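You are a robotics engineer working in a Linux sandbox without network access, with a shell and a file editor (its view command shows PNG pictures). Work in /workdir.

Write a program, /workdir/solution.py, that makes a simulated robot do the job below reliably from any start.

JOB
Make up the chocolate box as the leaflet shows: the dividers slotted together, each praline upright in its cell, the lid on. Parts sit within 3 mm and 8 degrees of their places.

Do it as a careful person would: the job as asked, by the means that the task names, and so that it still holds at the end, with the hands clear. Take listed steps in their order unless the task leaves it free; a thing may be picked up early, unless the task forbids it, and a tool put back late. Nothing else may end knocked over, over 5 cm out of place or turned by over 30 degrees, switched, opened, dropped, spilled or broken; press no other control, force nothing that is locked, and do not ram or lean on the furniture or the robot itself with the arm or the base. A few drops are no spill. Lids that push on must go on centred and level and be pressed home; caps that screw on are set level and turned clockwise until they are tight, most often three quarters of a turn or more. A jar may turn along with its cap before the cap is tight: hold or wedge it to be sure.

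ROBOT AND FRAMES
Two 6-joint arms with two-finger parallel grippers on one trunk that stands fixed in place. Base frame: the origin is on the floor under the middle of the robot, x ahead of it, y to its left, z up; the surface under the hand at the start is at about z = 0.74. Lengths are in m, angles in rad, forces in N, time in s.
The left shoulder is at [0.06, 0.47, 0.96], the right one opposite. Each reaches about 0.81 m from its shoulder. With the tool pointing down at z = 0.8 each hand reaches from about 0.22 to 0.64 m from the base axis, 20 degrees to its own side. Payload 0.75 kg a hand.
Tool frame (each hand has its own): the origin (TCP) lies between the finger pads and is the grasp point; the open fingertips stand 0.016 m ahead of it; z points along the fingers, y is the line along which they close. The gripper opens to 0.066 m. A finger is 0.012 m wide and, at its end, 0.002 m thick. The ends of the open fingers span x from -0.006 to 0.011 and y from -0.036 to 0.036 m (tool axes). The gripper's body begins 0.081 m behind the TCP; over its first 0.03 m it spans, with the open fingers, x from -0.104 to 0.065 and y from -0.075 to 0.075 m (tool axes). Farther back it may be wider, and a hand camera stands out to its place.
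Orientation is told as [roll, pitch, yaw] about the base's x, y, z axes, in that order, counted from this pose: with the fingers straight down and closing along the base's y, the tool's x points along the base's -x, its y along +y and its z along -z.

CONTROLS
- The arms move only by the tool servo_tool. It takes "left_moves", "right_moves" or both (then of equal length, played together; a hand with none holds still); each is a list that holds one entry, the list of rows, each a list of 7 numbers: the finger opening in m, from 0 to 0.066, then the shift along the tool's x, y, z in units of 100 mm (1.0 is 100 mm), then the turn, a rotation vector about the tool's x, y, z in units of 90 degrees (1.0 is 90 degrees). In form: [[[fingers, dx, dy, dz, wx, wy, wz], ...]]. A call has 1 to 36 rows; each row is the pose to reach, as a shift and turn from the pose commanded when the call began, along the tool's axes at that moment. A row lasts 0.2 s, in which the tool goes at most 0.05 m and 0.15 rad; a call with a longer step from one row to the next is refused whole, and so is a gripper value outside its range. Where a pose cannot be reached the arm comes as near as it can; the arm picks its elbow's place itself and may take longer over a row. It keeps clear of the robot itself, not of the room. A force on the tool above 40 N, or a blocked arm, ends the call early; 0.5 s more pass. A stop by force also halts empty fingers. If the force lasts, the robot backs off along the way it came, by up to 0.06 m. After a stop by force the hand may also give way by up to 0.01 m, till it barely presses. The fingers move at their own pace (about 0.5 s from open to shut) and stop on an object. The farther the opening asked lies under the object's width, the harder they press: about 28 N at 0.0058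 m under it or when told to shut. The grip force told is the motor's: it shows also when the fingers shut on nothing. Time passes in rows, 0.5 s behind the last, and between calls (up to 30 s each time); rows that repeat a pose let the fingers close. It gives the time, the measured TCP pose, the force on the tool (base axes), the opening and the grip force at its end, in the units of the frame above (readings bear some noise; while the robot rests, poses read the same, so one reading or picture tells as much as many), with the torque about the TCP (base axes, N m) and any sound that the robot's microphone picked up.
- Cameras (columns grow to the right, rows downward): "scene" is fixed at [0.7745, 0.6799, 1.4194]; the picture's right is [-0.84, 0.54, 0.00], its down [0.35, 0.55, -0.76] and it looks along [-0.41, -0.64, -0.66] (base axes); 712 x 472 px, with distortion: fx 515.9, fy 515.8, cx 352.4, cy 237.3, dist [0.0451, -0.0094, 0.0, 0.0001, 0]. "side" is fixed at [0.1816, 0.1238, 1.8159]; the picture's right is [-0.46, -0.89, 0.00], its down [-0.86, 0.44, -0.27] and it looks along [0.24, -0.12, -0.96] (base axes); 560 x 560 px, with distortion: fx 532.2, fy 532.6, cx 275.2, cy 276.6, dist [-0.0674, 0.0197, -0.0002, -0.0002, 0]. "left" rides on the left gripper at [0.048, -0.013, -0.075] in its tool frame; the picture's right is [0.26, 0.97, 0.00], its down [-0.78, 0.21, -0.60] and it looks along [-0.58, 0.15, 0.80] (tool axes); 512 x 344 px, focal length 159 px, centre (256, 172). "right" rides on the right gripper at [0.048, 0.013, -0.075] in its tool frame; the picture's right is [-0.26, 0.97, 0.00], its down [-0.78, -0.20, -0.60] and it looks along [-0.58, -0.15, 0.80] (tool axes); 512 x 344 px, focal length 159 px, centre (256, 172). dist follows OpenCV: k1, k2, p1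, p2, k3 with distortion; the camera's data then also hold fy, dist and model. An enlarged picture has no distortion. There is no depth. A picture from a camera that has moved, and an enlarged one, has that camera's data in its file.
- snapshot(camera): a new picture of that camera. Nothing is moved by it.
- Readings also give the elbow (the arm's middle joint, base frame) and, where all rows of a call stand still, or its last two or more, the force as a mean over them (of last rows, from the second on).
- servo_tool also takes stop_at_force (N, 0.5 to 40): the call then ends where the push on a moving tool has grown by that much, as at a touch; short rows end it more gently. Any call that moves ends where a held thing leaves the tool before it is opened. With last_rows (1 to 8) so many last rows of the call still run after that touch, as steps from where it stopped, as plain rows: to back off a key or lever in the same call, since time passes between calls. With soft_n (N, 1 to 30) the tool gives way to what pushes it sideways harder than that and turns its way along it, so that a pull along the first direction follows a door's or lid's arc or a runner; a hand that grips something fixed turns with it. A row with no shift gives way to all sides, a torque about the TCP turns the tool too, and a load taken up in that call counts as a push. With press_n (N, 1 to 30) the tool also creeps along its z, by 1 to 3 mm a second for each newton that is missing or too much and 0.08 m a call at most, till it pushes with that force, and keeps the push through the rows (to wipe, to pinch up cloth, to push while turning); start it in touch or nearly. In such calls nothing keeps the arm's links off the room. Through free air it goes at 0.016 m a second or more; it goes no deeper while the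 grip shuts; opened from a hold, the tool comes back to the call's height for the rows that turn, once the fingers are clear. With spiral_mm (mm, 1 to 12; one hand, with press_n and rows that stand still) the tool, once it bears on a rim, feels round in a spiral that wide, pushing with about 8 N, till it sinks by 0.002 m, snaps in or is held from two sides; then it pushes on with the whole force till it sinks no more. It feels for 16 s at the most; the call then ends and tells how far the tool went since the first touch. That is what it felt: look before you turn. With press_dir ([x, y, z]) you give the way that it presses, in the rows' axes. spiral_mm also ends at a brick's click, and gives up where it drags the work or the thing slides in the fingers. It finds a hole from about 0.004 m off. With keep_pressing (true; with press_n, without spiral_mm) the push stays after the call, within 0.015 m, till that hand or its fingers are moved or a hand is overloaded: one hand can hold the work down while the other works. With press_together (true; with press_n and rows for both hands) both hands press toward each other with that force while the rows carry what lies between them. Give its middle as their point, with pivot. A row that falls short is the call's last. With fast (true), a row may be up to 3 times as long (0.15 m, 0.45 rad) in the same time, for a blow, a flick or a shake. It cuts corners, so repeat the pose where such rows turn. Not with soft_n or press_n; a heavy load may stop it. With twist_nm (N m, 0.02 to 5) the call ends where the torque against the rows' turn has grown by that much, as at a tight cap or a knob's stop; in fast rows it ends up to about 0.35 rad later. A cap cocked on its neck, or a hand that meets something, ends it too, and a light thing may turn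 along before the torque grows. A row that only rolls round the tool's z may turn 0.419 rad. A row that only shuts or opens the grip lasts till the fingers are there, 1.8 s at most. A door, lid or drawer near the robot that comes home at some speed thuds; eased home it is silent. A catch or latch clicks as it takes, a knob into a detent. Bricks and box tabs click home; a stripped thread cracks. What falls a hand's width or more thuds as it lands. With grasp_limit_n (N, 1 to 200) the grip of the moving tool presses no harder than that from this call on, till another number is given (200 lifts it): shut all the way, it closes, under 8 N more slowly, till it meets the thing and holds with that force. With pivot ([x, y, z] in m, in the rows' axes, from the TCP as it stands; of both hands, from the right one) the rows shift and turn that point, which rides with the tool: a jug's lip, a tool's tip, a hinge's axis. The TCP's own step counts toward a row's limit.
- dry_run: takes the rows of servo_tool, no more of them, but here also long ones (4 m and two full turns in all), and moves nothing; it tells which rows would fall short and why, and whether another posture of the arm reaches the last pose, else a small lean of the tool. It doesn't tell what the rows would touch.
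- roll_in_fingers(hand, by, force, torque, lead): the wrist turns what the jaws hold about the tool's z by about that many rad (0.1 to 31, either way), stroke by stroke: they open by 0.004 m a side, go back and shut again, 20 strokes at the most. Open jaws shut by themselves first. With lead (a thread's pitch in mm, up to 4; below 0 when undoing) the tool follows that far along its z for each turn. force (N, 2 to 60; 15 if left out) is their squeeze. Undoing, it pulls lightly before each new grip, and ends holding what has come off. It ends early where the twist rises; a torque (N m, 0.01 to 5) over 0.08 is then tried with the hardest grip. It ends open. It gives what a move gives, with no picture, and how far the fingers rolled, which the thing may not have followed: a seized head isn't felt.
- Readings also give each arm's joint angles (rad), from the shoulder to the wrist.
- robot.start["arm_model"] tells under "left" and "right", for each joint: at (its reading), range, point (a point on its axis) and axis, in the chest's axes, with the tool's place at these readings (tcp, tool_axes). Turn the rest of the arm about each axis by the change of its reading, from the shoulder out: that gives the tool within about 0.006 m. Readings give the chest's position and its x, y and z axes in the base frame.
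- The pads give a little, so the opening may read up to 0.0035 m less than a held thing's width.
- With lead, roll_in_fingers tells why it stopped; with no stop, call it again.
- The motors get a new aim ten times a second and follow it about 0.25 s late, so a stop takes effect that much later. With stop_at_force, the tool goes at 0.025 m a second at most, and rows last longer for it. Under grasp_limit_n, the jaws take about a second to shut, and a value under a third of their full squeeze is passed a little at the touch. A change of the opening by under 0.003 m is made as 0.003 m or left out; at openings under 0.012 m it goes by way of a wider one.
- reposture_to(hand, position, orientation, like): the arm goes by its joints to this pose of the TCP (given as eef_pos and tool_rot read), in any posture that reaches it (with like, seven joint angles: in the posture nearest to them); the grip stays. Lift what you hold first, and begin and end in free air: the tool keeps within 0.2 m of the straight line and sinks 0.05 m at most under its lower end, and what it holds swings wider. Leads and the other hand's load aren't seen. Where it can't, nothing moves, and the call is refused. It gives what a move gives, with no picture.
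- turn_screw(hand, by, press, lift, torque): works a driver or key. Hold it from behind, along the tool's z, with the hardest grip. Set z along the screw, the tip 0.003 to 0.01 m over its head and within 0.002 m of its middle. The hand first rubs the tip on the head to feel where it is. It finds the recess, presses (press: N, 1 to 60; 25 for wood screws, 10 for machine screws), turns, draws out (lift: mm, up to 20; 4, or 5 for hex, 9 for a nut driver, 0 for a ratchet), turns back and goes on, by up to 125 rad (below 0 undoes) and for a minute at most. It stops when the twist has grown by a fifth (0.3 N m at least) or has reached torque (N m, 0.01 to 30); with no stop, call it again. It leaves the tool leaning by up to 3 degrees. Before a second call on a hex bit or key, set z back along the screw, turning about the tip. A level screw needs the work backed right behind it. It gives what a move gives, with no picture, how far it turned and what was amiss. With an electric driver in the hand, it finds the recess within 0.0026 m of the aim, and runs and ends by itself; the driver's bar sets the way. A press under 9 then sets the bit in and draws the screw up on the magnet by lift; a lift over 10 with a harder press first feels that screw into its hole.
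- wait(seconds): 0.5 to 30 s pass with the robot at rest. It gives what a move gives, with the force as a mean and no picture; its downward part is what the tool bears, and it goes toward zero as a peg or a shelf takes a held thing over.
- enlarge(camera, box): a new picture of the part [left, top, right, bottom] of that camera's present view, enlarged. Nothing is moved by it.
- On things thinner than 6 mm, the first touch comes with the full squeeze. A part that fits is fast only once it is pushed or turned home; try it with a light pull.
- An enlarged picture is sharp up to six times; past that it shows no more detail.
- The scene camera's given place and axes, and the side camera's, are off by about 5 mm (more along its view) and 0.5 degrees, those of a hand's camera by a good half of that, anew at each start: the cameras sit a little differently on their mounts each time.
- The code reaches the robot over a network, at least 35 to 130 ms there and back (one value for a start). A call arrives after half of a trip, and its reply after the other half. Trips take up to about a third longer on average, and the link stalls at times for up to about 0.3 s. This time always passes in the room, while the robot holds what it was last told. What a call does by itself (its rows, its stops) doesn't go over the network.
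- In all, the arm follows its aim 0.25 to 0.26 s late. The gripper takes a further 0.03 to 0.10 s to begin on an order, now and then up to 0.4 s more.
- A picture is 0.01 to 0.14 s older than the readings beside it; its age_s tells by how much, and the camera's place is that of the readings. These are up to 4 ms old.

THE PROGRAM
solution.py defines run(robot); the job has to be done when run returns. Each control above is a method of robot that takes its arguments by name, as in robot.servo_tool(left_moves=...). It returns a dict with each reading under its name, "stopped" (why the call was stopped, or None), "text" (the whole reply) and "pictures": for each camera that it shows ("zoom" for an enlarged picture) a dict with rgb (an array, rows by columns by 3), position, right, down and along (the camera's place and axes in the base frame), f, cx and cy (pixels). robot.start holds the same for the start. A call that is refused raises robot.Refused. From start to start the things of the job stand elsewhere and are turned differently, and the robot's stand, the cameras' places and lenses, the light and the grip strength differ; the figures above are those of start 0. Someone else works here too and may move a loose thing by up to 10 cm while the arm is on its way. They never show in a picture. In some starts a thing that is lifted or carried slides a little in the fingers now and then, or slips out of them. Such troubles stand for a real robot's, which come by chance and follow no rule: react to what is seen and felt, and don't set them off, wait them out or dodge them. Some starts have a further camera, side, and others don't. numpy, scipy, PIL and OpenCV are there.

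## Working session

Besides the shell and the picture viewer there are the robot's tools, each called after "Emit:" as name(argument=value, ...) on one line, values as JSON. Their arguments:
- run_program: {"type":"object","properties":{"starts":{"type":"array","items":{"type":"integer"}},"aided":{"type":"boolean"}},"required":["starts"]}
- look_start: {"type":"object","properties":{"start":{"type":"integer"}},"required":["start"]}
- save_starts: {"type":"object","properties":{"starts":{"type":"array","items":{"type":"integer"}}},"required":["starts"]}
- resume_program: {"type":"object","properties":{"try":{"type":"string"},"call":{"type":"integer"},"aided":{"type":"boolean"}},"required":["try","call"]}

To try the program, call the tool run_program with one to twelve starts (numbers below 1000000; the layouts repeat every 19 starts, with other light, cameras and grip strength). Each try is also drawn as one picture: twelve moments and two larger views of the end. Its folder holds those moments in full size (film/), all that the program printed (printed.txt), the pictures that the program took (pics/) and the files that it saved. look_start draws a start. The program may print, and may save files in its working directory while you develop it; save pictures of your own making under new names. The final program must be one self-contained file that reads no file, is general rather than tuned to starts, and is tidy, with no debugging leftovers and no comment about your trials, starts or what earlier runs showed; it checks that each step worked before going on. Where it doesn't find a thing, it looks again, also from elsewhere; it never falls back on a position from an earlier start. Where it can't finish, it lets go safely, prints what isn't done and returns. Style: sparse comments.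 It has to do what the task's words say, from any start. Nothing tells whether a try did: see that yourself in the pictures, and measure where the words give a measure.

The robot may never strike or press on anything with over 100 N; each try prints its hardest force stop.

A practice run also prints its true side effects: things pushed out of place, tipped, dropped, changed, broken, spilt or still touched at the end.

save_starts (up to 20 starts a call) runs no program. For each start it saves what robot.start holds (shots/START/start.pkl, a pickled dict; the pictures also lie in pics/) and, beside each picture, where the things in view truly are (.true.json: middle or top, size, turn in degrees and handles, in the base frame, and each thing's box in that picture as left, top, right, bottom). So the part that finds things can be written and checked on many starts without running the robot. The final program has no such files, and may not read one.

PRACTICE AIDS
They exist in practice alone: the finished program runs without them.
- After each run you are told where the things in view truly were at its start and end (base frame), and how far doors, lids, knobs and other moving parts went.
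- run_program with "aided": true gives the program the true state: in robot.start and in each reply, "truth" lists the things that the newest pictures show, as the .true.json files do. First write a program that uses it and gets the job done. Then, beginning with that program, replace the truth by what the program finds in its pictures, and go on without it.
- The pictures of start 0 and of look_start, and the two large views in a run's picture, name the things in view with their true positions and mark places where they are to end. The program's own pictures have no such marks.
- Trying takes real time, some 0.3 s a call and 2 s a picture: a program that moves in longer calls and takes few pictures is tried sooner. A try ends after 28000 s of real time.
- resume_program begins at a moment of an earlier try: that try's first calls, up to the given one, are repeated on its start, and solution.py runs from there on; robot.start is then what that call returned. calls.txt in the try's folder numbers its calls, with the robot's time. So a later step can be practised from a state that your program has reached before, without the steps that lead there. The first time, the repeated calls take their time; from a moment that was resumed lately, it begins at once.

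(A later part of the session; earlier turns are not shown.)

```bash
cd /workdir && cat src/70_table.py src/50_find.py
```

```text
# ---------------------------------------------------------------- what stands where; the box

TIP = 16 * MM
PAD = np.array([2.5 * MM, 0, TIP])
RESTING = (0.02, 0.02, 6 * MM, 5 * DEG, 5 * DEG, 0.2)
LEVEL = (0.02, 0.02, 0.7 * MM, 0.3 * DEG, 0.3 * DEG, 0.2)


def pinch(x, y, z, yaw, lean=0.0):
    """Tool pose with the fingertips at this point."""
    return Pose([x, y, z], pointing_down(yaw, lean)) @ Pose([0, 0, -TIP])


def apart(a, b):
    """Distance and angle between two poses of a thing whose ends are alike."""
    change = (b.inv @ turned_like(a, b)).vector
    return norm(change[:3]), norm(change[3:])


def both_ways(pose):
    return [pose, pose @ flat(0, 0, 0, np.pi)]


def hand_coloured(rgb):
    dark = ((rgb.max(-1) < 90) & (likeness(rgb, RED) < 0.5)).astype(np.uint8)
    return cv2.dilate(cv2.morphologyEx(dark, cv2.MORPH_OPEN, np.ones((3, 3))), np.ones((7, 7)))


class Table(Cell):
    def __init__(self, robot):
        super().__init__(robot)
        self.lid, self.dividers, self.sweets, self.packed = None, {LONG: [], SHORT: []}, [], []
        self.holders, self.relief = [], None

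    # ------------------------------------------------------------ finding

    def searches(self, arm, near):
        """Sets of pictures of a growing area."""
        views = []
        for side, slant in ((0, 0), (0.6, 0.3), (-0.6, 0.3)):
            if self.visit(arm, self.viewpoint(arm, near, 0.3, side, slant)):
                views.append(self.look(arm))
                yield views
        for each in self.arms:
            self.park(each)
        yield self.survey()

    def close_up(self, arm, shape, guess, stuffs, sigma, reach=(6, 3, 1.5, 1), others=()):
        view = self.zoom(arm, corners(shape, guess))
        fit = Fit([view], shape, guess, stuffs, sigma, reach, others=others)
        log('close',arm.side,view.n,fit.pose,round(fit.share,2),fit.count); keep(view,[(shape,fit.pose)],[fit])  #DBG
        return fit

    def clear_ground(self, *spared):
        things = [(self.box, 163, 83), (self.lid, 168, 88)]
        things += [(pose, kind.length, 20) for kind, poses in self.dividers.items() for pose in poses]
        clear = (self.front > 0) & (GRID[..., 0] < 0.72) & ~self.leaflet
        for pose, length, width in things:
            if pose is not None and not any(pose is other for other in spared):
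                clear &= ~footprint(pose, length + 20, width + 24)
        return clear

    def chart(self, spared=None):
        """Notes how high things stand on the table, but for the praline at spared."""
        heights = np.where(self.mats, BOARD, TABLE) + np.minimum(np.cumsum(self.leaflet, 0) * CELL * 2.2, 0.2)
        heights[~self.clear_ground(self.box) & (self.front > 0) & (GRID[..., 0] < 0.72) & ~self.leaflet] = BOARD + 0.04
        for pose in self.holders:
            heights[footprint(pose, 110, 36) & self.mats] = BOARD + 0.04
        heights[footprint(self.box, 169, 89)] = TABLE + RIM
        for point in self.sweets:
            if spared is None or norm(point - spared) > 0.012:
                heights[np.linalg.norm(GRID - point[:2], axis=-1) < 0.016] = point[2] + 0.013
        self.relief = heights.astype(np.float32)

    def clearance(self, tool, gap):
        points = tool @ np.vstack([finger_points(gap), HAND_POINTS])
        at = np.clip(np.round((points[:, :2] - GRID[0, 0]) / CELL).astype(int), 0, np.array(GRID.shape[:2]) - 1)
        return (points[:, 2] - self.relief[at[:, 0], at[:, 1]]).min()

    def open_ground(self, arm):
        """Points between the shoulders on level ground with room round them, the handiest first."""
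        ground = self.relief
        uneven = (cv2.morphologyEx(ground, cv2.MORPH_GRADIENT, np.ones((3, 3))) > 0) | (ground > BOARD + MM)
        uneven |= (self.front < 0.02) | (np.abs(GRID[..., 1]) > abs(arm.chain.shoulder[1]))
        room = cv2.distanceTransform((~uneven).astype(np.uint8), cv2.DIST_L2, 3) * CELL
        value = np.minimum(room, 0.07) - 2 * (np.linalg.norm(GRID - arm.chain.shoulder[:2], axis=-1) - 0.43) ** 2
        value -= 0.02 * np.abs(GRID[..., 1] - 0.25 * arm.outward) + (room < 0.02)
        for _ in range(6):
            at = np.unravel_index(value.argmax(), value.shape)
            value[np.linalg.norm(GRID - GRID[at], axis=-1) < 0.05] = -9
            yield np.r_[GRID[at], ground[at]]

    def let_go(self, arm):
        """Sets down what the hand still holds, and parks it."""
        if arm.opening == 0 and arm.gap > 0.3 * MM:
            self.chart()
            point = next(self.open_ground(arm))
            self.travel(arm, pinch(*point + UP * 0.017, arm.bearing(point)))
            arm.grip(0.04)
        self.rise(arm)
        arm.opening = WIDE
        self.park(arm)

    def box_in(self, views):
        for guess in [self.box] + box_candidates(views, bool(self.packed)):
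            fit = Fit(views, BOX, turned_like(guess, self.box), [RED], FREE, (8, 4, 2), 4 * MM, self.contents(guess))
            if fit.share > 0.55 and not (self.lid and norm(fit.pose.p - self.lid.p) < 0.06):
                return level(fit.pose, fit.pose.p[2])
        return None

    def find_box(self, arm):
        for views in self.searches(arm, self.box.p):
            guess = self.box_in(views)
            if guess:
                self.box = guess
                self.visit(arm, self.viewpoint(arm, guess.p + UP * RIM / 2, 0.22))
                fit = self.close_up(arm, BOX, guess, [RED], FREE, others=self.contents(guess))
                if fit.share > 0.7:
                    self.box = fit.pose
                    return
        raise Trouble("the box is not found")

    def sweets_in(self, views):
        views = [copy(view) for view in views]
        for view in views:
            view.hidden = view.hidden.copy()
            for shape, pose in ((BOX, self.box), (LID, self.lid)):
                if pose and view.depth(corners(shape, pose)).min() > 0:
                    view.paint(view.hidden, corners(shape, pose))
        return praline_candidates(views, self.clear_ground())

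    def contents(self, box):
        return [(shape, box @ place) for shape, place in self.packed]

    def lid_in(self, views):
        guesses = [guess + UP * rise for guess in lid_candidates(views)
                   for rise in ((0,) if norm(guess.p - self.box.p) > 0.1 else (0, 0.012, 0.024))]
        return Fit.best(views, LID, guesses, [RED, GOLD], RESTING, (8, 5, 3, 2), 4 * MM).pose if guesses else None

    def find_dividers(self, views, kind):
        self.dividers[kind] = []
        clear = self.clear_ground(self.lid) & (np.linalg.norm(GRID - self.left.chain.shoulder[:2], axis=-1) < 0.66)
        if self.lid:
            clear &= ~footprint(self.lid, 184, 60)
        guesses = divider_candidates(views, kind.length, clear)[:1 if kind is LONG else 3]
        self.dividers[kind] = [Fit(views, kind, guess, [SHINE], STANDING, (3, 2), 3 * MM).pose for guess in guesses]

    def take_stock(self):
        views = self.survey()
        own = [view for view in views if view.pose.p[1] > -0.05]
        self.front = table_front(views)
        self.mats, self.leaflet = ground_marks(views)
        self.mats &= ~footprint(self.box, 185, 105)
        self.lid = self.lid_in(own)
        self.find_dividers(own, LONG)
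        self.find_dividers(own, SHORT)
        self.holders = self.dividers[LONG] + self.dividers[SHORT]
        self.sweets = self.sweets_in(views)
        log('stock',.16-self.front[0,340],self.lid,list(self.dividers.values()),np.array(self.sweets)[:,:2].round(3).tolist())  #DBG

    # ------------------------------------------------------------ the box

    def standing_things(self):
        taken = ~self.clear_ground(self.box)
        for sweet in self.sweets[:9]:
            taken |= np.linalg.norm(GRID - sweet[:2], axis=-1) < 0.022
        return taken

    def work_spot(self):
        """A place on the bare table where both hands reach all of the box."""
        taken = (self.standing_things() | self.mats | (self.front < 4 * MM)).astype(np.float32)
        left, right = (arm.chain.shoulder[:2] for arm in self.arms)
        facing = np.arctan2(GRID[..., 1] - left[1], GRID[..., 0] - left[0])

        def score(mean):
            R = about_z(mean.yaw)[:2, :2]
            to_left = np.max([np.linalg.norm(GRID + R @ [x, 0] - left, axis=-1) for x in (-0.04, 0.04)], 0)
            to_right = np.max([np.linalg.norm(GRID + R @ [x, y] - right, axis=-1)
                               for x in (-0.06, 0.06) for y in (-0.02, 0.02)], 0)
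            cost = ((np.maximum(to_left - 0.53, 0) / 0.03) ** 2 + (np.maximum(to_right - 0.6, 0) / 0.06) ** 2
                    + (wrap(mean.yaw - facing, np.pi) / 0.8) ** 2)
            return 8 - cost - 3000 * mean(taken, border(163, 83, -99, 4)) - 30 * mean(taken, border(163, 83, -99, 14))

        value, spot = matches(score, TABLE, 1, 0, np.arange(0, 180, 7.5) * DEG)[0]
        log('spot',spot,value)  #DBG
        if value < -8:
            raise Trouble("there is no room for the box")
        return spot

    def bring_box(self, arm):
        for _ in range(6):
            try:
                self.find_box(arm)
                distance, angle = apart(self.box, self.spot)
                if distance < 0.012 and angle < 6 * DEG:
                    return
                self.carry_box(arm, self.spot)
            except Stopped:
                self.let_go(arm)
        raise Trouble("the box could not be brought within reach")

    def carry_box(self, arm, spot):
        walls = [(x, y, 0) for x in range(-50, 51, 20) for y in (-40.25, 40.25)] + cuboid((-80.25, 80.25), (-10, 10), (90,))
        depth, opening = (8 * MM, 0.013) if self.packed else (14 * MM, 0.03)
        options = []
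        for x, y, yaw in walls:
            for lean in np.arange(0, 0.65, 0.1):
                for back in (0, 180):
                    grip = pinch(x * MM, y * MM, RIM - depth, (yaw + back) * DEG, lean)
                    for goal in both_ways(spot) + [flat(*spot.p + [0.06, 0, 0], self.box.yaw)]:
                        stretch = max(arm.stretch(self.box @ grip), arm.stretch(goal @ grip))
                        cost = (np.hypot(x, y) / 50) ** 2 + (lean / 0.3) ** 2 + (max(stretch - 0.53, 0) / 0.03) ** 2
                        cost += abs(wrap(goal.yaw - self.box.yaw)) + 50 * (apart(goal, spot)[0] > 0.01)
                        options += [(cost, grip, goal)] if stretch < 0.58 else []
        options.sort(key=lambda option: option[0])
        for _, grip, goal in options:
            spin = wrap(goal.yaw - self.box.yaw)
            way = [flat(*(self.box.p + (goal.p - self.box.p) * k), self.box.yaw + spin * k) for k in np.linspace(0, 1, 7)]
            if all(arm.can(pose @ grip + UP * 0.03, 0.59) for pose in way):
                break
        else:
            raise Trouble("the box is out of reach")
        taken = self.standing_things()
        lift = UP * (0.04 if any((footprint(pose, 175, 95) & taken).any() for pose in way) else 0.018)
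        log('carry',grip,goal,lift)  #DBG
        arm.opening = 0.03
        self.travel(arm, self.box @ grip + UP * 0.03)
        fit = self.close_up(arm, BOX, self.box, [RED], STANDING, others=self.contents(self.box))
        arm.opening = opening
        if fit.share < 0.7:
            return
        arm.line(fit.pose @ grip + UP * 0.018, fit.pose @ grip)
        arm.trim(fit.pose @ grip, within=(1.5, 1.5, 1.5))
        arm.grip(0, grasp_limit_n=200)
        log('wall',arm.gap)  #DBG
        if 0.4 * MM < arm.gap < 4 * MM:
            arm.line(arm.pose + lift, *[pose @ grip + lift for pose in way[1:]])
            arm.line(goal @ grip + UP * MM, step=0.008)
            self.box = goal
        arm.grip(min(opening, 0.02))
        arm.line(arm.pose + UP * 0.035)
        arm.opening = WIDE

    def station(self):
        """Sets the right hand's camera beside the box."""
        for side in (0, 0.3, -0.3):
            pose = self.viewpoint(self.right, self.box.p + UP * RIM, 0.33, side, 0.45, ahead=0.45)
            self.right.opening = WIDE
            if pose and (norm(pose.p - self.right.pose.p) < 0.03 or self.visit(self.right, pose)):
                return
        raise Trouble("there is no view of the box")

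    def track_box(self, view, things=()):
        """The box's pose, if it is still near where it was last seen."""
        guess, others = level(self.box, TABLE), self.contents(self.box) + list(things)
        fit = Fit([view], BOX, guess, [RED], LEVEL, (8, 4, 2, 1), others=others)
        if fit.share < 0.72:
            nearby = [guess @ Pose(shift) for shift in np.array(cuboid((-9, 9), (-6, 6), (0,))) * MM]
            other = Fit.best([view], BOX, nearby, [RED], LEVEL, (8, 4, 2, 1), others=others)
            fit = other if other.count > fit.count else fit
        log('  watch',view.n,fit.pose,round(fit.share,2),fit.count); keep(view,[(BOX,fit.pose)],[fit])  #DBG
        return fit.pose if fit.share > 0.6 else None

    def watch(self, things=()):
        """Both hands' views of the box and of things at it, in the left arm's frame; None if the box is gone."""
        views, poses = [], []
        points = np.vstack([corners(BOX, self.box)] + [corners(*thing) for thing in things])
        for arm in self.arms:
            views.append(self.zoom(arm, points))
            poses.append(self.track_box(views[-1], things))
            if poses[-1] is None:
                return None
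        self.box = poses[0]
        views[1].pose = poses[0] @ poses[1].inv @ views[1].pose
        self.mask(views[1], self.right)
        views[1].hidden &= hand_coloured(views[1].rgb)
        return views

    def overlook(self, poses, things=()):
        """Watches the box and things in it (box axes), with the left hand at the first of poses() that it reaches."""
        for _ in range(3):
            self.left.opening = WIDE
            if any(pose and self.left.can(pose, 0.6) and self.visit(self.left, pose) for pose in poses()):
                views = self.watch([(shape, self.box @ place) for shape, place in things])
                if views:
                    return views
                self.recover_box()
        raise Trouble("the box is not seen")

    def recover_box(self):
        """Finds the box with the right hand and sets it back, while the left one waits aside."""
        self.park(self.left)
        self.bring_box(self.right)
        self.station()


# ---------------------------------------------------------------- finding things on the table

CELL = 2 * MM
GRID = np.dstack(np.meshgrid(np.arange(0.16, 0.78, CELL), np.arange(-0.68, 0.76, CELL), indexing="ij"))
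STANDING = (0.02, 0.02, 0.5 * MM, 0.003, 0.003, 0.2)
FREE = (0.02, 0.02, 0.02, 0.08, 0.08, 0.2)


def rectified(view, z):
    """The picture as seen from above at height z, and how much each cell of it counts."""
    points = np.dstack([GRID, np.full(GRID.shape[:2], z)])
    pixels, depth = view.project(points), view.depth(points)
    steep = (view.pose.p[2] - z) / np.linalg.norm(points - view.pose.p, axis=-1)
    detail = np.minimum(view.f * CELL / np.maximum(depth, 0.05), 1.5)
    return view.colours(pixels), view.shows(pixels) * (depth > 0.05) * (steep > 0.4) * detail ** 2 * steep ** 3


def overhead(views, z, *measures):
    totals, weights = np.zeros((len(measures), *GRID.shape[:2])), 1e-3
    for view in views:
        rgb, weight = rectified(view, z)
        for total, measure in zip(totals, measures):
            total += weight * (measure(rgb) if callable(measure) else likeness(rgb, measure))
        weights = weights + weight
    return (totals / weights).astype(np.float32)


def footprint(pose, length, width):
    local = (GRID - pose.p[:2]) @ pose.R[:2, :2]
    return (np.abs(local) < np.array([length, width]) * MM / 2).all(-1)


def matches(score, z, count, apart, yaws=np.arange(0, 180, 5) * DEG):
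    """Best places of a pattern; score gets a function that averages a map over a zone of the pattern."""
    x, y = np.meshgrid(*[np.arange(-55, 56) * CELL / MM] * 2, indexing="ij")
    best, best_yaw = np.full(GRID.shape[:2], -9.0), np.zeros(GRID.shape[:2])
    for yaw in yaws:
        u, v = np.abs(x * np.cos(yaw) + y * np.sin(yaw)), np.abs(y * np.cos(yaw) - x * np.sin(yaw))

        def mean(layer, zone):
            mask = zone(u, v).astype(np.float32)
            return cv2.filter2D(layer, -1, mask / mask.sum(), borderType=cv2.BORDER_CONSTANT)

        mean.yaw = yaw
        value = score(mean)
        best_yaw[value > best] = yaw
        best = np.maximum(best, value)
    found = []
    for _ in range(count):
        at = np.unravel_index(best.argmax(), best.shape)
        found.append((float(best[at]), flat(*GRID[at], z, best_yaw[at])))
        best[np.linalg.norm(GRID - GRID[at], axis=-1) < apart] = -9
    return found


def border(length, width, inner, outer):
    def zone(u, v):
        beyond = np.maximum(u - length / 2, v - width / 2)
        return (beyond > inner) & (beyond < outer)
    return zone


def box_candidates(views, packed=False):
    red, gold = overhead(views, TABLE + RIM / 2, RED, GOLD)

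    def score(mean):
        value = mean(red, border(163, 83, -5, 3)) - mean(red, border(163, 83, 15, 25))
        return value if packed else value - mean(red + gold, lambda u, v: (u < 55) & (v < 15))

    return [pose for value, pose in matches(score, TABLE, 3, 0.06) if value > 0.2]


def lid_candidates(views):
    """The best ribbon with red roses beside it."""
    red, gold = overhead(views, BOARD + LID_HEIGHT, RED, GOLD)
    gold = ramp(gold, 0.1, 0.4)

    def beside(u, v):
        return (u < 84) & (v > 16) & (v < 44)

    def score(mean):
        ribbon, beyond = mean(gold, lambda u, v: (u < 84) & (v < 8)), mean(gold, lambda u, v: (abs(u - 94) < 8) & (v < 8))
        return (ribbon - 0.3 * beyond - 2 * mean(gold, beside)) * ramp(mean(red, beside), 0.01, 0.04)

    return [pose for value, pose in matches(score, BOARD, 1, 0) if value > 0.45]


def divider_candidates(views, length, clear):
    gold, mat = overhead(views, BOARD + DIVIDER_HEIGHT - MM, GOLD, MAT)
    gold = ramp(gold, 0.04, 0.2) * clear

    def beside(u, v):
        return (u < length / 2) & (v > 15) & (v < 22)

    def score(mean):
        def strip(low, high):
            return mean(gold, lambda u, v: (u >= low) & (u < high) & (v < 2.1))

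        along = np.min([strip(k * length / 6, (k + 1) * length / 6) for k in range(3)], 0)
        return (along - strip(length / 2 + 3, length / 2 + 13) - mean(gold, beside)) * ramp(mean(mat, beside), 0.1, 0.4)

    log('div',[(round(v,2),(p.p[:2]*1e3).astype(int).tolist()) for v,p in matches(score, BOARD, 2 if length>100 else 5, 0.04, np.arange(0, 180, 3) * DEG)])  #DBG
    return [pose for value, pose in matches(score, BOARD, 3, 0.04, np.arange(0, 180, 3) * DEG) if value > 0.55]


def oddness(rgb):
    """How much a place differs from the ground around it."""
    ground = cv2.medianBlur(rgb.astype(np.uint8), 31) + 12.0
    change = np.log((rgb + 12.0) / ground)
    tint = np.linalg.norm(change - change.mean(-1, keepdims=True), axis=-1)
    return np.maximum.reduce([ramp(tint, 0.15, 0.3), ramp(change.mean(-1), -0.45, -0.75), ramp(change[..., 2], 0.1, 0.3)])


def praline_candidates(views, clear):
    odd = overhead(views, TABLE + 0.018, oddness)[0]

    def score(mean):
        disc, ring = mean(odd, lambda u, v: np.hypot(u, v) < 12), mean(odd, lambda u, v: np.abs(np.hypot(u, v) - 21) < 2)
        return (disc - 1.5 * ring) * clear

    return [pose.p for value, pose in matches(score, TABLE + 0.014, 14, 0.022, [0]) if value > 0.3]


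def ground_marks(views):
    """Where the mats lie, and what the leaflet covers: it is lighter and less yellow than the wood around it."""
    grey, green, blue = overhead(views, BOARD, MAT, lambda rgb: rgb[..., 1], lambda rgb: rgb[..., 2])
    wood = ((grey < 0.1) & (green > 30) & (GRID[..., 0] > 0.35)).astype(np.float32)
    blur = partial(cv2.GaussianBlur, ksize=(0, 0), sigmaX=35)
    green, blue = (light * blur(wood) / (blur(wood * light) + 1e-6) for light in (green, blue))
    paper = cv2.morphologyEx(((green > 1.08) & (blue > 1.1 * green)).astype(np.uint8), cv2.MORPH_OPEN, np.ones((3, 3)))
    _, labels, sizes, _ = cv2.connectedComponentsWithStats(paper * (GRID[..., 0] > 0.56))
    leaflet = (labels > 0) & (sizes[labels, cv2.CC_STAT_WIDTH] * CELL > 0.15) & np.isin(labels, labels[GRID[..., 0] > 0.68])
    mats = cv2.morphologyEx((grey > 0.5).astype(np.uint8), cv2.MORPH_OPEN, np.ones((7, 7))) > 0
    return mats, np.maximum.accumulate(leaflet)


def table_front(views):
    """How far each place lies behind the table's front edge."""
    colours = np.log(np.dstack(overhead(views, TABLE, *[lambda rgb, k=k: rgb[..., k] for k in range(3)])) + 12)
    jump = np.linalg.norm(colours[3:] - colours[:-3], axis=-1)
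    columns = np.flatnonzero(np.abs(GRID[0, :, 1]) < 0.6)
    slopes, rows = np.arange(-4, 5) * 0.01, np.arange(10, 100)
    shifts = np.round(slopes[:, None] * GRID[0, columns, 1] / CELL).astype(int)
    score = np.percentile(jump[np.maximum(rows[:, None, None] + shifts, 0), columns], 35, axis=-1)
    last = np.flatnonzero(score.max(1) > 0.3 * score.max())[-1]
    score[:max(last - 3, 0)] = 0
    row, slope = np.unravel_index(score.argmax(), score.shape)
    return GRID[..., 0] - GRID[rows[row] + 2, 0, 0] - slopes[slope] * GRID[..., 1]
```

```bash
cd /workdir && f=runs/046_start197/log.txt; awk '/the pralines 535/{p=1} p' $f | cut -c1-230 | tail -n +66 | grep -v trim | head -120
```

```text
  gripped 25.2 [ 1.73  0.   12.48] 4.6
examine [177, 178] [ 378. -230.  757.] 3 [ 377.41 -220.89  759.05] 95 0.9 0.77
stand_up 95 [  0. -40.  45.] [ 378. -230.  746.]
take 3 179 [1.27 0.4  1.73] 94 0.9 0.89
  gripped 24.1 [ 2.73 -0.   12.8 ] 3.8
examine [180, 181] [ 378. -230.  757.] 3 [ 375.04 -229.12  757.94] 1 0.85 0.72
PACK 3 [-60.  -20.   14.2] 3.4 [array([60., 15.]), array([105.,  15.])]
take 3 182 [-0.4  -0.37  0.59] 2 0.8 0.69
  gripped 24.1 [ 1.97 -0.   16.62] 4.0
  watch 183 <[359.8  69.3 740.3] [  0.   -0.3 -29.2]> 0.85 287
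  in hand 184 24.1 [ 1.97 -0.   16.62] [ 2.09 -0.4  18.36] 1 0.71
  release 10.9 [-0.21 -0.33 12.31] [0.4 2.8 4.1]
  opened 27.2 [ 0.6  -1.87 11.32]
  watch 185 <[359.4  69.5 740.7] [ -0.   -0.2 -29.1]> 0.93 368
  LANDED 3 186 [ 0.22 -1.85 -0.15] 0.48 51 
PACK 4 [-20.  -20.   14.2] 2.7 [array([44., 10.]), array([90., 10.])]
take 4 187 [-0.4  -0.13  0.93] 1 0.71 0.86
  gripped 23.5 [ 2.79 -0.   17.59] 3.0
STOP right stopped in row 3 (right hand): the held thing left the tool; the commanded pose is now the measured one [ 2.5  1.2 -0.9] 816.4 <[ 481.9 -377.1  793.5] [-22.5 168.    3.1]>
anchor right [-0.  -0.1 -0.1 -0.   0.1 -0. ] [[0.0, -0.1, -0.0, 0.2, 0.0, 0.1], [-0.0, -0.1, 0.3, 0.0, -0.2, -0.3]] None
examine [189, 190] [ 418. -152.  754.] 1 [ 417.37 -149.01  756.72] 3 0.98 0.78
stand_up 92 [  7.   0. -40.] [ 480. -378.  740.]
take 2 191 [-0.03  0.08  0.68] 92 0.92 0.86
  gripped 24.1 [ 2.18  0.   11.8 ] 4.2
examine [192, 193] [ 480. -378.  751.] 2 [ 480.46 -379.62  774.26] 78 1.28 0.67
examine [195, 196] [ 484. -378.  754.] 2 [ 480.35 -379.74  774.04] 77 1.28 0.73
examine [197, 198] [ 588. -290.  754.] 4 [ 581.38 -275.27  748.39] 37 -0.34 0.0
examine [200, 201] [266.  40. 754.] 4 [258.1  42.9 715. ] 15 -0.03 0.0
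examine [202, 203] [632.  16. 754.] 4 [649.02  20.46 760.55] 72 0.61 0.06
examine [204, 205] [706. -10. 754.] 4 [700.44 -25.56 759.03] 64 -0.48 0.0
examine [223, 224] [424. 340. 754.] 4 [422.58 344.86 716.92] 3 -0.27 0.06
examine [225, 226] [424. 362. 754.] 4 [424.93 366.89 718.1 ] 11 -0.28 0.0
examine [227, 228] [492. 350. 754.] 4 [491.69 355.34 716.8 ] 29 -0.28 0.0
examine [229, 230] [490. 486. 754.] 4 [489.2  485.22 717.25] 0 -0.22 0.0
examine [231, 232] [492. 372. 754.] 4 [492.05 376.12 717.81] 11 -0.28 0.0
examine [233, 234] [490. 464. 754.] 4 [488.94 464.56 716.34] 11 -0.23 0.0
examine [235, 236] [558. 434. 754.] 4 [557.27 435.64 716.47] 11 -0.25 0.0
examine [237, 238] [558. 366. 754.] 4 [557.45 369.48 717.78] 0 -0.27 0.0
examine [239, 240] [260.  60. 754.] 1 [270.85  66.41 762.53] 14 0.1 0.07
examine [241, 242] [260. 108. 754.] 4 [258.65 131.16 751.78] 43 0.4 0.04
examine [243, 244] [692. 418. 754.] 4 [687.53 413.31 733.05] 8 -0.27 0.06
  watch 245 <[359.   70.8 740. ] [  0.    0.  -29.1]> 0.0 0
close right 247 <[359.4  69.4 740.4] [  0.1  -0.1 -29.2]> 0.95 447
  watch 248 <[359.5  69.5 740.3] [  0.   -0.2 -29.2]> 0.97 376
  LANDED 4 249 [ 3.52 -4.22 -0.01] 0.0 0 
  watch 250 <[359.5  69.5 740.8] [  0.1  -0.  -29.1]> 0.96 354
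  LANDED 4 251 [-0.47  0.18  0.  ] 0.12 11 
  watch 252 <[359.7  69.7 740.4] [  0.1  -0.1 -29.1]> 0.97 358
  LANDED 4 253 [2.73 1.63 0.  ] 0.07 7 
examine [255, 256] [ 418. -148.  754.] 1 [ 417.11 -149.43  757.21] 3 0.97 0.82
examine [257, 258] [ 486. -384.  754.] 2 [ 480.17 -379.29  774.84] 77 1.29 0.74
examine [259, 260] [636.  18. 754.] 4 [645.46  27.63 764.14] 76 0.58 0.07
examine [262, 263] [428. 110. 754.] 4 [418.94 104.44 733.97] 18 -0.31 0.0
examine [281, 282] [424. 340. 754.] 4 [422.29 344.84 718.35] 3 -0.27 0.04
examine [283, 284] [424. 362. 754.] 4 [424.33 366.87 718.4 ] 11 -0.28 0.0
examine [285, 286] [492. 350. 754.] 4 [489.66 354.86 717.68] 19 -0.25 0.0
examine [287, 288] [490. 466. 754.] 4 [488.91 466.62 716.7 ] 11 -0.23 0.0
examine [289, 290] [490. 488. 754.] 4 [487.74 487.71 719.08] 3 -0.23 0.0
examine [291, 292] [492. 372. 754.] 4 [491.97 375.94 717.69] 0 -0.27 0.0
examine [293, 294] [558. 434. 754.] 4 [557.24 435.5  716.48] 11 -0.25 0.0
examine [295, 296] [258. 106. 754.] 4 [259.82 123.   753.94] 42 0.51 0.06
examine [297, 298] [558. 366. 754.] 4 [558.11 369.65 717.3 ] 11 -0.27 0.0
examine [299, 300] [258.  62. 754.] 1 [276.99  68.46 748.41] 21 0.13 0.07
examine [301, 302] [ 260. -544.  754.] 4 [ 246.48 -532.53  753.35] 24 -0.29 0.0
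Traceback (most recent call last):
  File "solution.py", line 2302, in run
    persist(left_to_do[0][1])
    ~~~~~~~^^^^^^^^^^^^^^^^^^
  File "solution.py", line 2290, in persist
    return step()
  File "solution.py", line 2261, in pralines
    sweets.pack(colour, place)
    ~~~~~~~~~~~^^^^^^^^^^^^^^^
  File "solution.py", line 1912, in pack
    self.fetch(colour, place)
    ~~~~~~~~~~^^^^^^^^^^^^^^^
  File "solution.py", line 1925, in fetch
    raise Trouble("a praline is not found")
<run_path>.Trouble: a praline is not found
```

View /workdir/runs/046_start197/film.png

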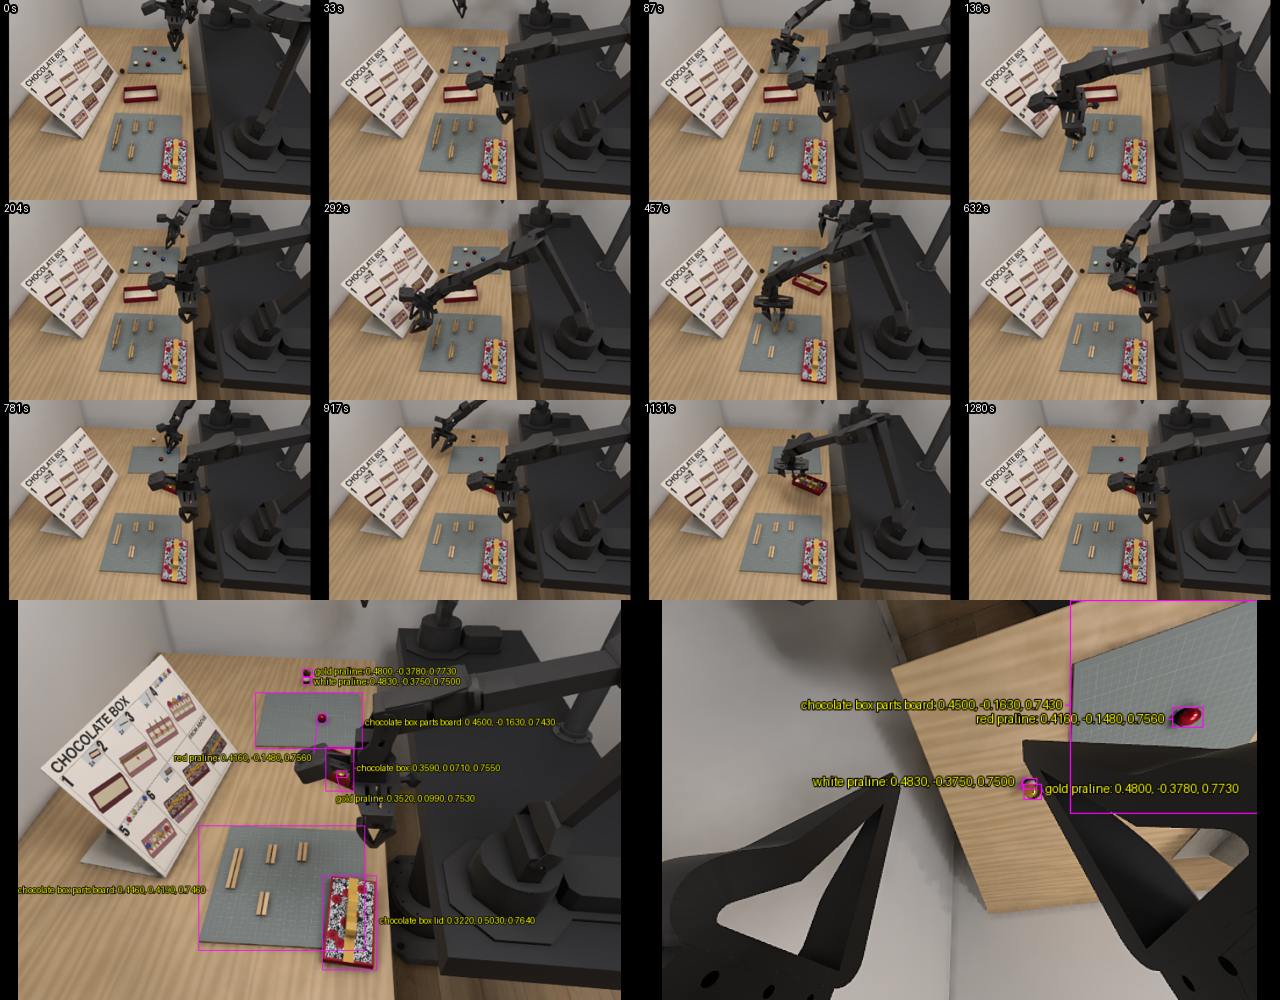

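```bash
cd /workdir && ls runs | sed 's/_.*//' | uniq -c | tail -20; for d in runs/03[3-9]_* runs/04*; do [ -f $d/log.txt ] && awk -v d=$(basename $d) '/^STEP/{s=$0} /^STOP/{print d, "|", substr(s,6,16), "|", $0}' $d/log.txt; done | sed 's/; the commanded pose is now the measured one//; s/stopped in //; s/the held thing left the tool/SLIP/' | cut -c1-170
```

```text
      6 026
     12 027
      8 028
      3 029
      8 030
      6 031
      6 032
      8 033
      8 034
     12 035
      6 036
     12 037
      1 038
      6 039
     12 040
     12 041
      3 042
     12 043
     12 045
     12 046
033_start115 | the pralines 451 | STOP right row 10 (right hand): SLIP [1.6 1.6 0.2] 530.5 <[427.9 -72.  823.8] [-56.4 160.9   4.7]>
033_start115 | the pralines 451 | STOP right row 4 (right hand): SLIP [ 6.6  4.5 -0.3] 696.5 <[ 485.7 -141.3  797.2] [-68.5 166.    0.5]>
033_start115 | checking the fil | STOP left row 2 (left hand): SLIP [-2.9  4.1 -0.9] 758.1 <[379.5 100.6 779.2] [-129.5 -124.8    0. ]>
033_start115 | checking the fil | STOP left row 1 (left hand): SLIP [ 3.  -2.7 -0.1] 787.9 <[379.9 100.1 778. ] [129.6 124.4  -0.4]>
033_start115 | checking the fil | STOP left row 1 (left hand): SLIP [ 7.6 -9.4  0.1] 818.9 <[378.9  19.2 781.7] [  4.5 179.7  -0.6]>
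033_start116 | checking the fil | STOP left row 2 (left hand): SLIP [-3.2  4.4  1.7] 821.2 <[325.3  91.1 779.9] [128.1 125.9   0.1]>
033_start116 | checking the fil | STOP left row 2 (left hand): SLIP [ 2.5 -2.7  0.8] 849.6 <[324.9  90.5 777.1] [128.1 126.    0. ]>
033_start116 | checking the fil | STOP left row 1 (left hand): SLIP [-1.5  1.8 -0.8] 878.9 <[325.   90.7 778.3] [-128.4 -126.1   -0. ]>
033_start117 | the pralines 457 | STOP right row 3 (right hand): SLIP [-3.3  0.5  0. ] 818.6 <[ 488.  -413.9  792.4] [  0.7 169.5   0.6]>
033_start117 | checking the fil | STOP left row 1 (left hand): SLIP [-0.7  1.7 -0.3] 888.9 <[321.7 111.  778.7] [ 46.9 173.5   0. ]>
033_start117 | checking the fil | STOP left row 1 (left hand): SLIP [-1.2  1.5  0.7] 916.5 <[321.  113.9 781.1] [ 46.9 173.5  -0.2]>
033_start117 | checking the fil | STOP left row 1 (left hand): SLIP [-1.4  1.8 -0.2] 943.8 <[323.7 111.6 780.3] [ 46.3 173.5   0.1]>
033_start118 | checking the fil | STOP left row 1 (left hand): SLIP [-1.   2.1  0.6] 722.9 <[334.3 138.2 777.7] [ 51.2 172.5  -0.1]>
033_start118 | checking the fil | STOP left row 2 (left hand): SLIP [-0.8  0.8 -0.2] 752.6 <[364.9 118.1 779. ] [157.7  86.    0.5]>
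033_start118 | checking the fil | STOP left row 1 (left hand): SLIP [ 4.5 -6.1  1.8] 778.8 <[367.6 116.5 778.2] [157.9  86.3   0.4]>
033_start119 | the pralines 421 | STOP right row 4 (right hand): SLIP [6.7 3.7 0.9] 511.9 <[ 571.3 -169.7  805.5] [-44.1 163.8   4. ]>
033_start119 | checking the fil | STOP left row 1 (left hand): SLIP [-1.1  2.   1. ] 781.4 <[337.5  49.3 779.8] [  -2.3 -179.8    0.5]>
033_start119 | checking the fil | STOP left row 2 (left hand): SLIP [ 5.1 -7.3  2.1] 824.4 <[332.7  47.4 779.7] [  3.4 179.8  -0.6]>
033_start119 | checking the fil | STOP left row 2 (left hand): SLIP [ 5.1 -7.3  1.3] 876.8 <[327.5   1.5 779.7] [129.  124.4   0. ]>
033_start120 | the pralines 464 | STOP right row 8 (right hand): SLIP [-2.7 -1.4 -0.5] 731.6 <[ 533.6 -130.2  820.8] [-54.5 137.2  37.7]>
033_start120 | checking the fil | STOP left row 1 (left hand): SLIP [-1.3  1.7  0.2] 869.0 <[359.6 129.4 778.6] [ 48.7 172.9   0.2]>
033_start120 | checking the fil | STOP left row 1 (left hand): SLIP [-1.2  0.5  1.4] 903.2 <[359.4 130.  777. ] [ 48.6 173.1   0. ]>
033_start120 | checking the fil | STOP left row 2 (left hand): SLIP [  8.1 -10.2   2.3] 959.4 <[428.8  88.8 778.2] [ 49.8 172.9   0.3]>
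033_start121 | the pralines 479 | STOP right row 11 (right hand): SLIP [-7.9 -7.6  1.9] 615.4 <[474.9 -78.3 764.7] [-97.  145.8   3.1]>
033_start121 | checking the fil | STOP left row 2 (left hand): SLIP [-0.6  2.1 -1.1] 895.8 <[320.5 112.2 780. ] [ 47.4 173.4  -0.5]>
033_start121 | checking the fil | STOP left row 1 (left hand): SLIP [-2.6  2.6 -0.5] 924.6 <[321.3 113.5 781.2] [ 47.5 173.2  -0.1]>
033_start121 | checking the fil | STOP left row 2 (left hand): SLIP [-5.5  6.6  1.4] 951.1 <[354.7  91.5 780.1] [ 47.6 173.5   0.2]>
033_start122 | the pralines 460 | STOP right row 4 (right hand): SLIP [-1.5  0.3  0.1] 710.2 <[ 481.4 -380.5  793.9] [-21.1 163.5   3.3]>
033_start122 | checking the fil | STOP left row 1 (left hand): SLIP [ 0.7 -1.3 -0.6] 779.3 <[322.3 113.  781.2] [ -47.4 -173.4    0.1]>
033_start122 | checking the fil | STOP left row 1 (left hand): SLIP [ 1.8 -1.6  1. ] 807.5 <[320.2 114.7 778.7] [156.3  88.6  -0.3]>
033_start122 | checking the fil | STOP left row 1 (left hand): SLIP [ 0.8 -1.6  1.1] 837.7 <[320.1 113.5 779.2] [156.1  88.7  -0.4]>
034_start115 | the pralines 435 | STOP right row 4 (right hand): SLIP [0.  1.3 0.7] 560.5 <[ 484.7 -248.3  800.5] [-19.8 149.1   5.6]>
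034_start116 | the pralines 604 | STOP right row 10 (right hand): SLIP [-1.9 -1.9 -1. ] 628.5 <[ 393.1 -137.5  836.6] [-48.3 158.3   5.8]>
034_start116 | the pralines 604 | STOP right row 8 (right hand): SLIP [ 4.4  2.2 -0.3] 759.7 <[ 479.4 -136.8  821.8] [-75.  144.   11.9]>
034_start117 | checking the fil | STOP left row 1 (left hand): SLIP [ 3.  -4.3  1.1] 824.1 <[395.2  68.8 776.7] [-109.8 -142.4   -0. ]>
034_start117 | checking the fil | STOP left row 1 (left hand): SLIP [-1.5  2.5  0.4] 971.8 <[378.1  33.8 778.6] [ 47.5 172.8  -0.2]>
034_start118 | checking the fil | STOP left row 1 (left hand): SLIP [-0.5  1.7  0.2] 774.4 <[309.8 100.4 777.6] [156.1  89.2   0.3]>
034_start120 | the pralines 472 | STOP right row 1 (right hand): SLIP [-2.7 -5.6 -0.7] 509.1 <[353.2 119.6 787.4] [-93.4 121.3  25.3]>
034_start121 | the pralines 447 | STOP right row 9 (right hand): SLIP [ 2.7  1.7 -0.1] 595.1 <[ 563.1 -181.9  764.1] [-76.4 155.3   5.2]>
035_start134 | the pralines 456 | STOP right row 1 (right hand): SLIP [ -6.1 -10.8   1.7] 483.9 <[366.5 104.8 781.7] [-77.6 137.   17.8]>
035_start134 | the pralines 456 | STOP right row 5 (right hand): SLIP [ 0.4  0.2 -0.3] 558.3 <[ 352.5 -249.1  820.9] [-46.1 173.7   0.1]>
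035_start134 | the pralines 456 | STOP right row 7 (right hand): SLIP [-4.4 -5.   0.7] 801.1 <[374.8 -39.  815.3] [  68.2 -166.3    0.2]>
036_start132 | the pralines 589 | STOP left row 4 (left hand): SLIP [ 1.6 -1.6 -1. ] 934.3 <[431.3 231.2 795.6] [ 45.  169.1  -1.7]>
037_start137 | the pralines 438 | STOP right row 5 (right hand): SLIP [3.5 3.9 0.4] 645.8 <[481.7 -38.2 815.5] [-51.8 152.1   9. ]>
037_start140 | the pralines 493 | STOP right row 13 (right hand): SLIP [-6.8 -2.9  0.3] 664.3 <[ 532.  -271.3  764.8] [  71.7 -151.7    6.1]>
037_start141 | the pralines 512 | STOP right row 3 (right hand): SLIP [2.4 0.5 0.8] 767.0 <[ 484.9 -377.4  793. ] [-22.2 168.3   2.3]>
037_start142 | checking the fil | STOP left row 1 (left hand): SLIP [-3.8  5.6 -0.2] 721.5 <[320.7   8.1 777.4] [ 70.9 165.3   0.7]>
037_start145 | the pralines 450 | STOP right row 4 (right hand): SLIP [6.1 4.7 0.9] 773.5 <[528.6 -91.8 805.7] [-63.6 152.7   7.9]>
040_start147 | the pralines 487 | STOP right row 4 (right hand): SLIP [4.4 2.4 1.5] 646.3 <[ 574.2 -220.7  802.8] [-44.9 169.    2.4]>
040_start149 | the pralines 432 | STOP right row 4 (right hand): SLIP [-0.9  0.3  0.8] 580.6 <[ 433.6 -137.8  819.6] [-62.5 149.7   9.2]>
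042_start210 | the pralines 435 | STOP right row 5 (right hand): SLIP [ 0.9  0.2 -1. ] 516.3 <[ 427.8 -293.4  821.5] [-43.1 164.2   2.8]>
042_start210 | the pralines 435 | STOP right row 11 (right hand): SLIP [3.8 3.9 0.1] 574.9 <[375.4 -13.8 822.8] [-66.4 167.1   0.1]>
042_start210 | the pralines 435 | STOP right row 4 (right hand): SLIP [3.5 2.2 0.2] 742.5 <[ 483.5 -142.9  795.2] [  68.4 -166.1    0.4]>
043_start185 | the pralines 510 | STOP right row 1 (right hand): SLIP [-1.9 -3.8  0.2] 760.4 <[291.6  73.2 782.8] [-148.5   85.9   18.1]>
043_start189 | the pralines 471 | STOP right row 1 (right hand): SLIP [ 5.1 11.1  0.2] 683.8 <[293.6 104.  814.3] [-98.  130.9  17.2]>
043_start189 | the pralines 471 | STOP right row 4 (right hand): SLIP [-2.6 -2.7  1.1] 1012.5 <[442.4   9.3 799.4] [-81.  139.8  14.7]>
043_start189 | the pralines 471 | STOP right row 1 (right hand): SLIP [2.9 3.  0.2] 1035.4 <[443.9  11.6 779.6] [-80.5 139.3  14.8]>
043_start192 | the pralines 506 | STOP right row 3 (right hand): SLIP [ 7.7  3.  -0.4] 734.7 <[ 584.6 -277.7  797. ] [ 23.7 178.    0.8]>
045_start195 | the pralines 460 | STOP right row 1 (right hand): SLIP [-1.  -1.2  0.3] 489.9 <[325.8  84.9 783.4] [-81.4 139.9  14.3]>
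045_start198 | the pralines 439 | STOP right row 4 (right hand): SLIP [0.8 0.8 1.3] 671.0 <[ 478.4 -381.   795.3] [-21.5 169.    2.1]>
046_start186 | the pralines 443 | STOP right row 5 (right hand): SLIP [2.4 2.4 0.1] 583.3 <[343.4  10.  822. ] [-91.8 134.5  16. ]>
046_start197 | the pralines 535 | STOP right row 14 (right hand): SLIP [-3.4 -1.2  0. ] 694.3 <[ 439.4 -157.5  777.2] [  52.  -154.3   -6.1]>
046_start197 | the pralines 535 | STOP right row 3 (right hand): SLIP [ 2.5  1.2 -0.9] 816.4 <[ 481.9 -377.1  793.5] [-22.5 168.    3.1]>
046_start207 | bringing the box | STOP left row 10 (left hand): SLIP [-3.3  5.8  0.3] 231.0 <[303.6  35.8 788.9] [101.2 143.4  -4.7]>
```

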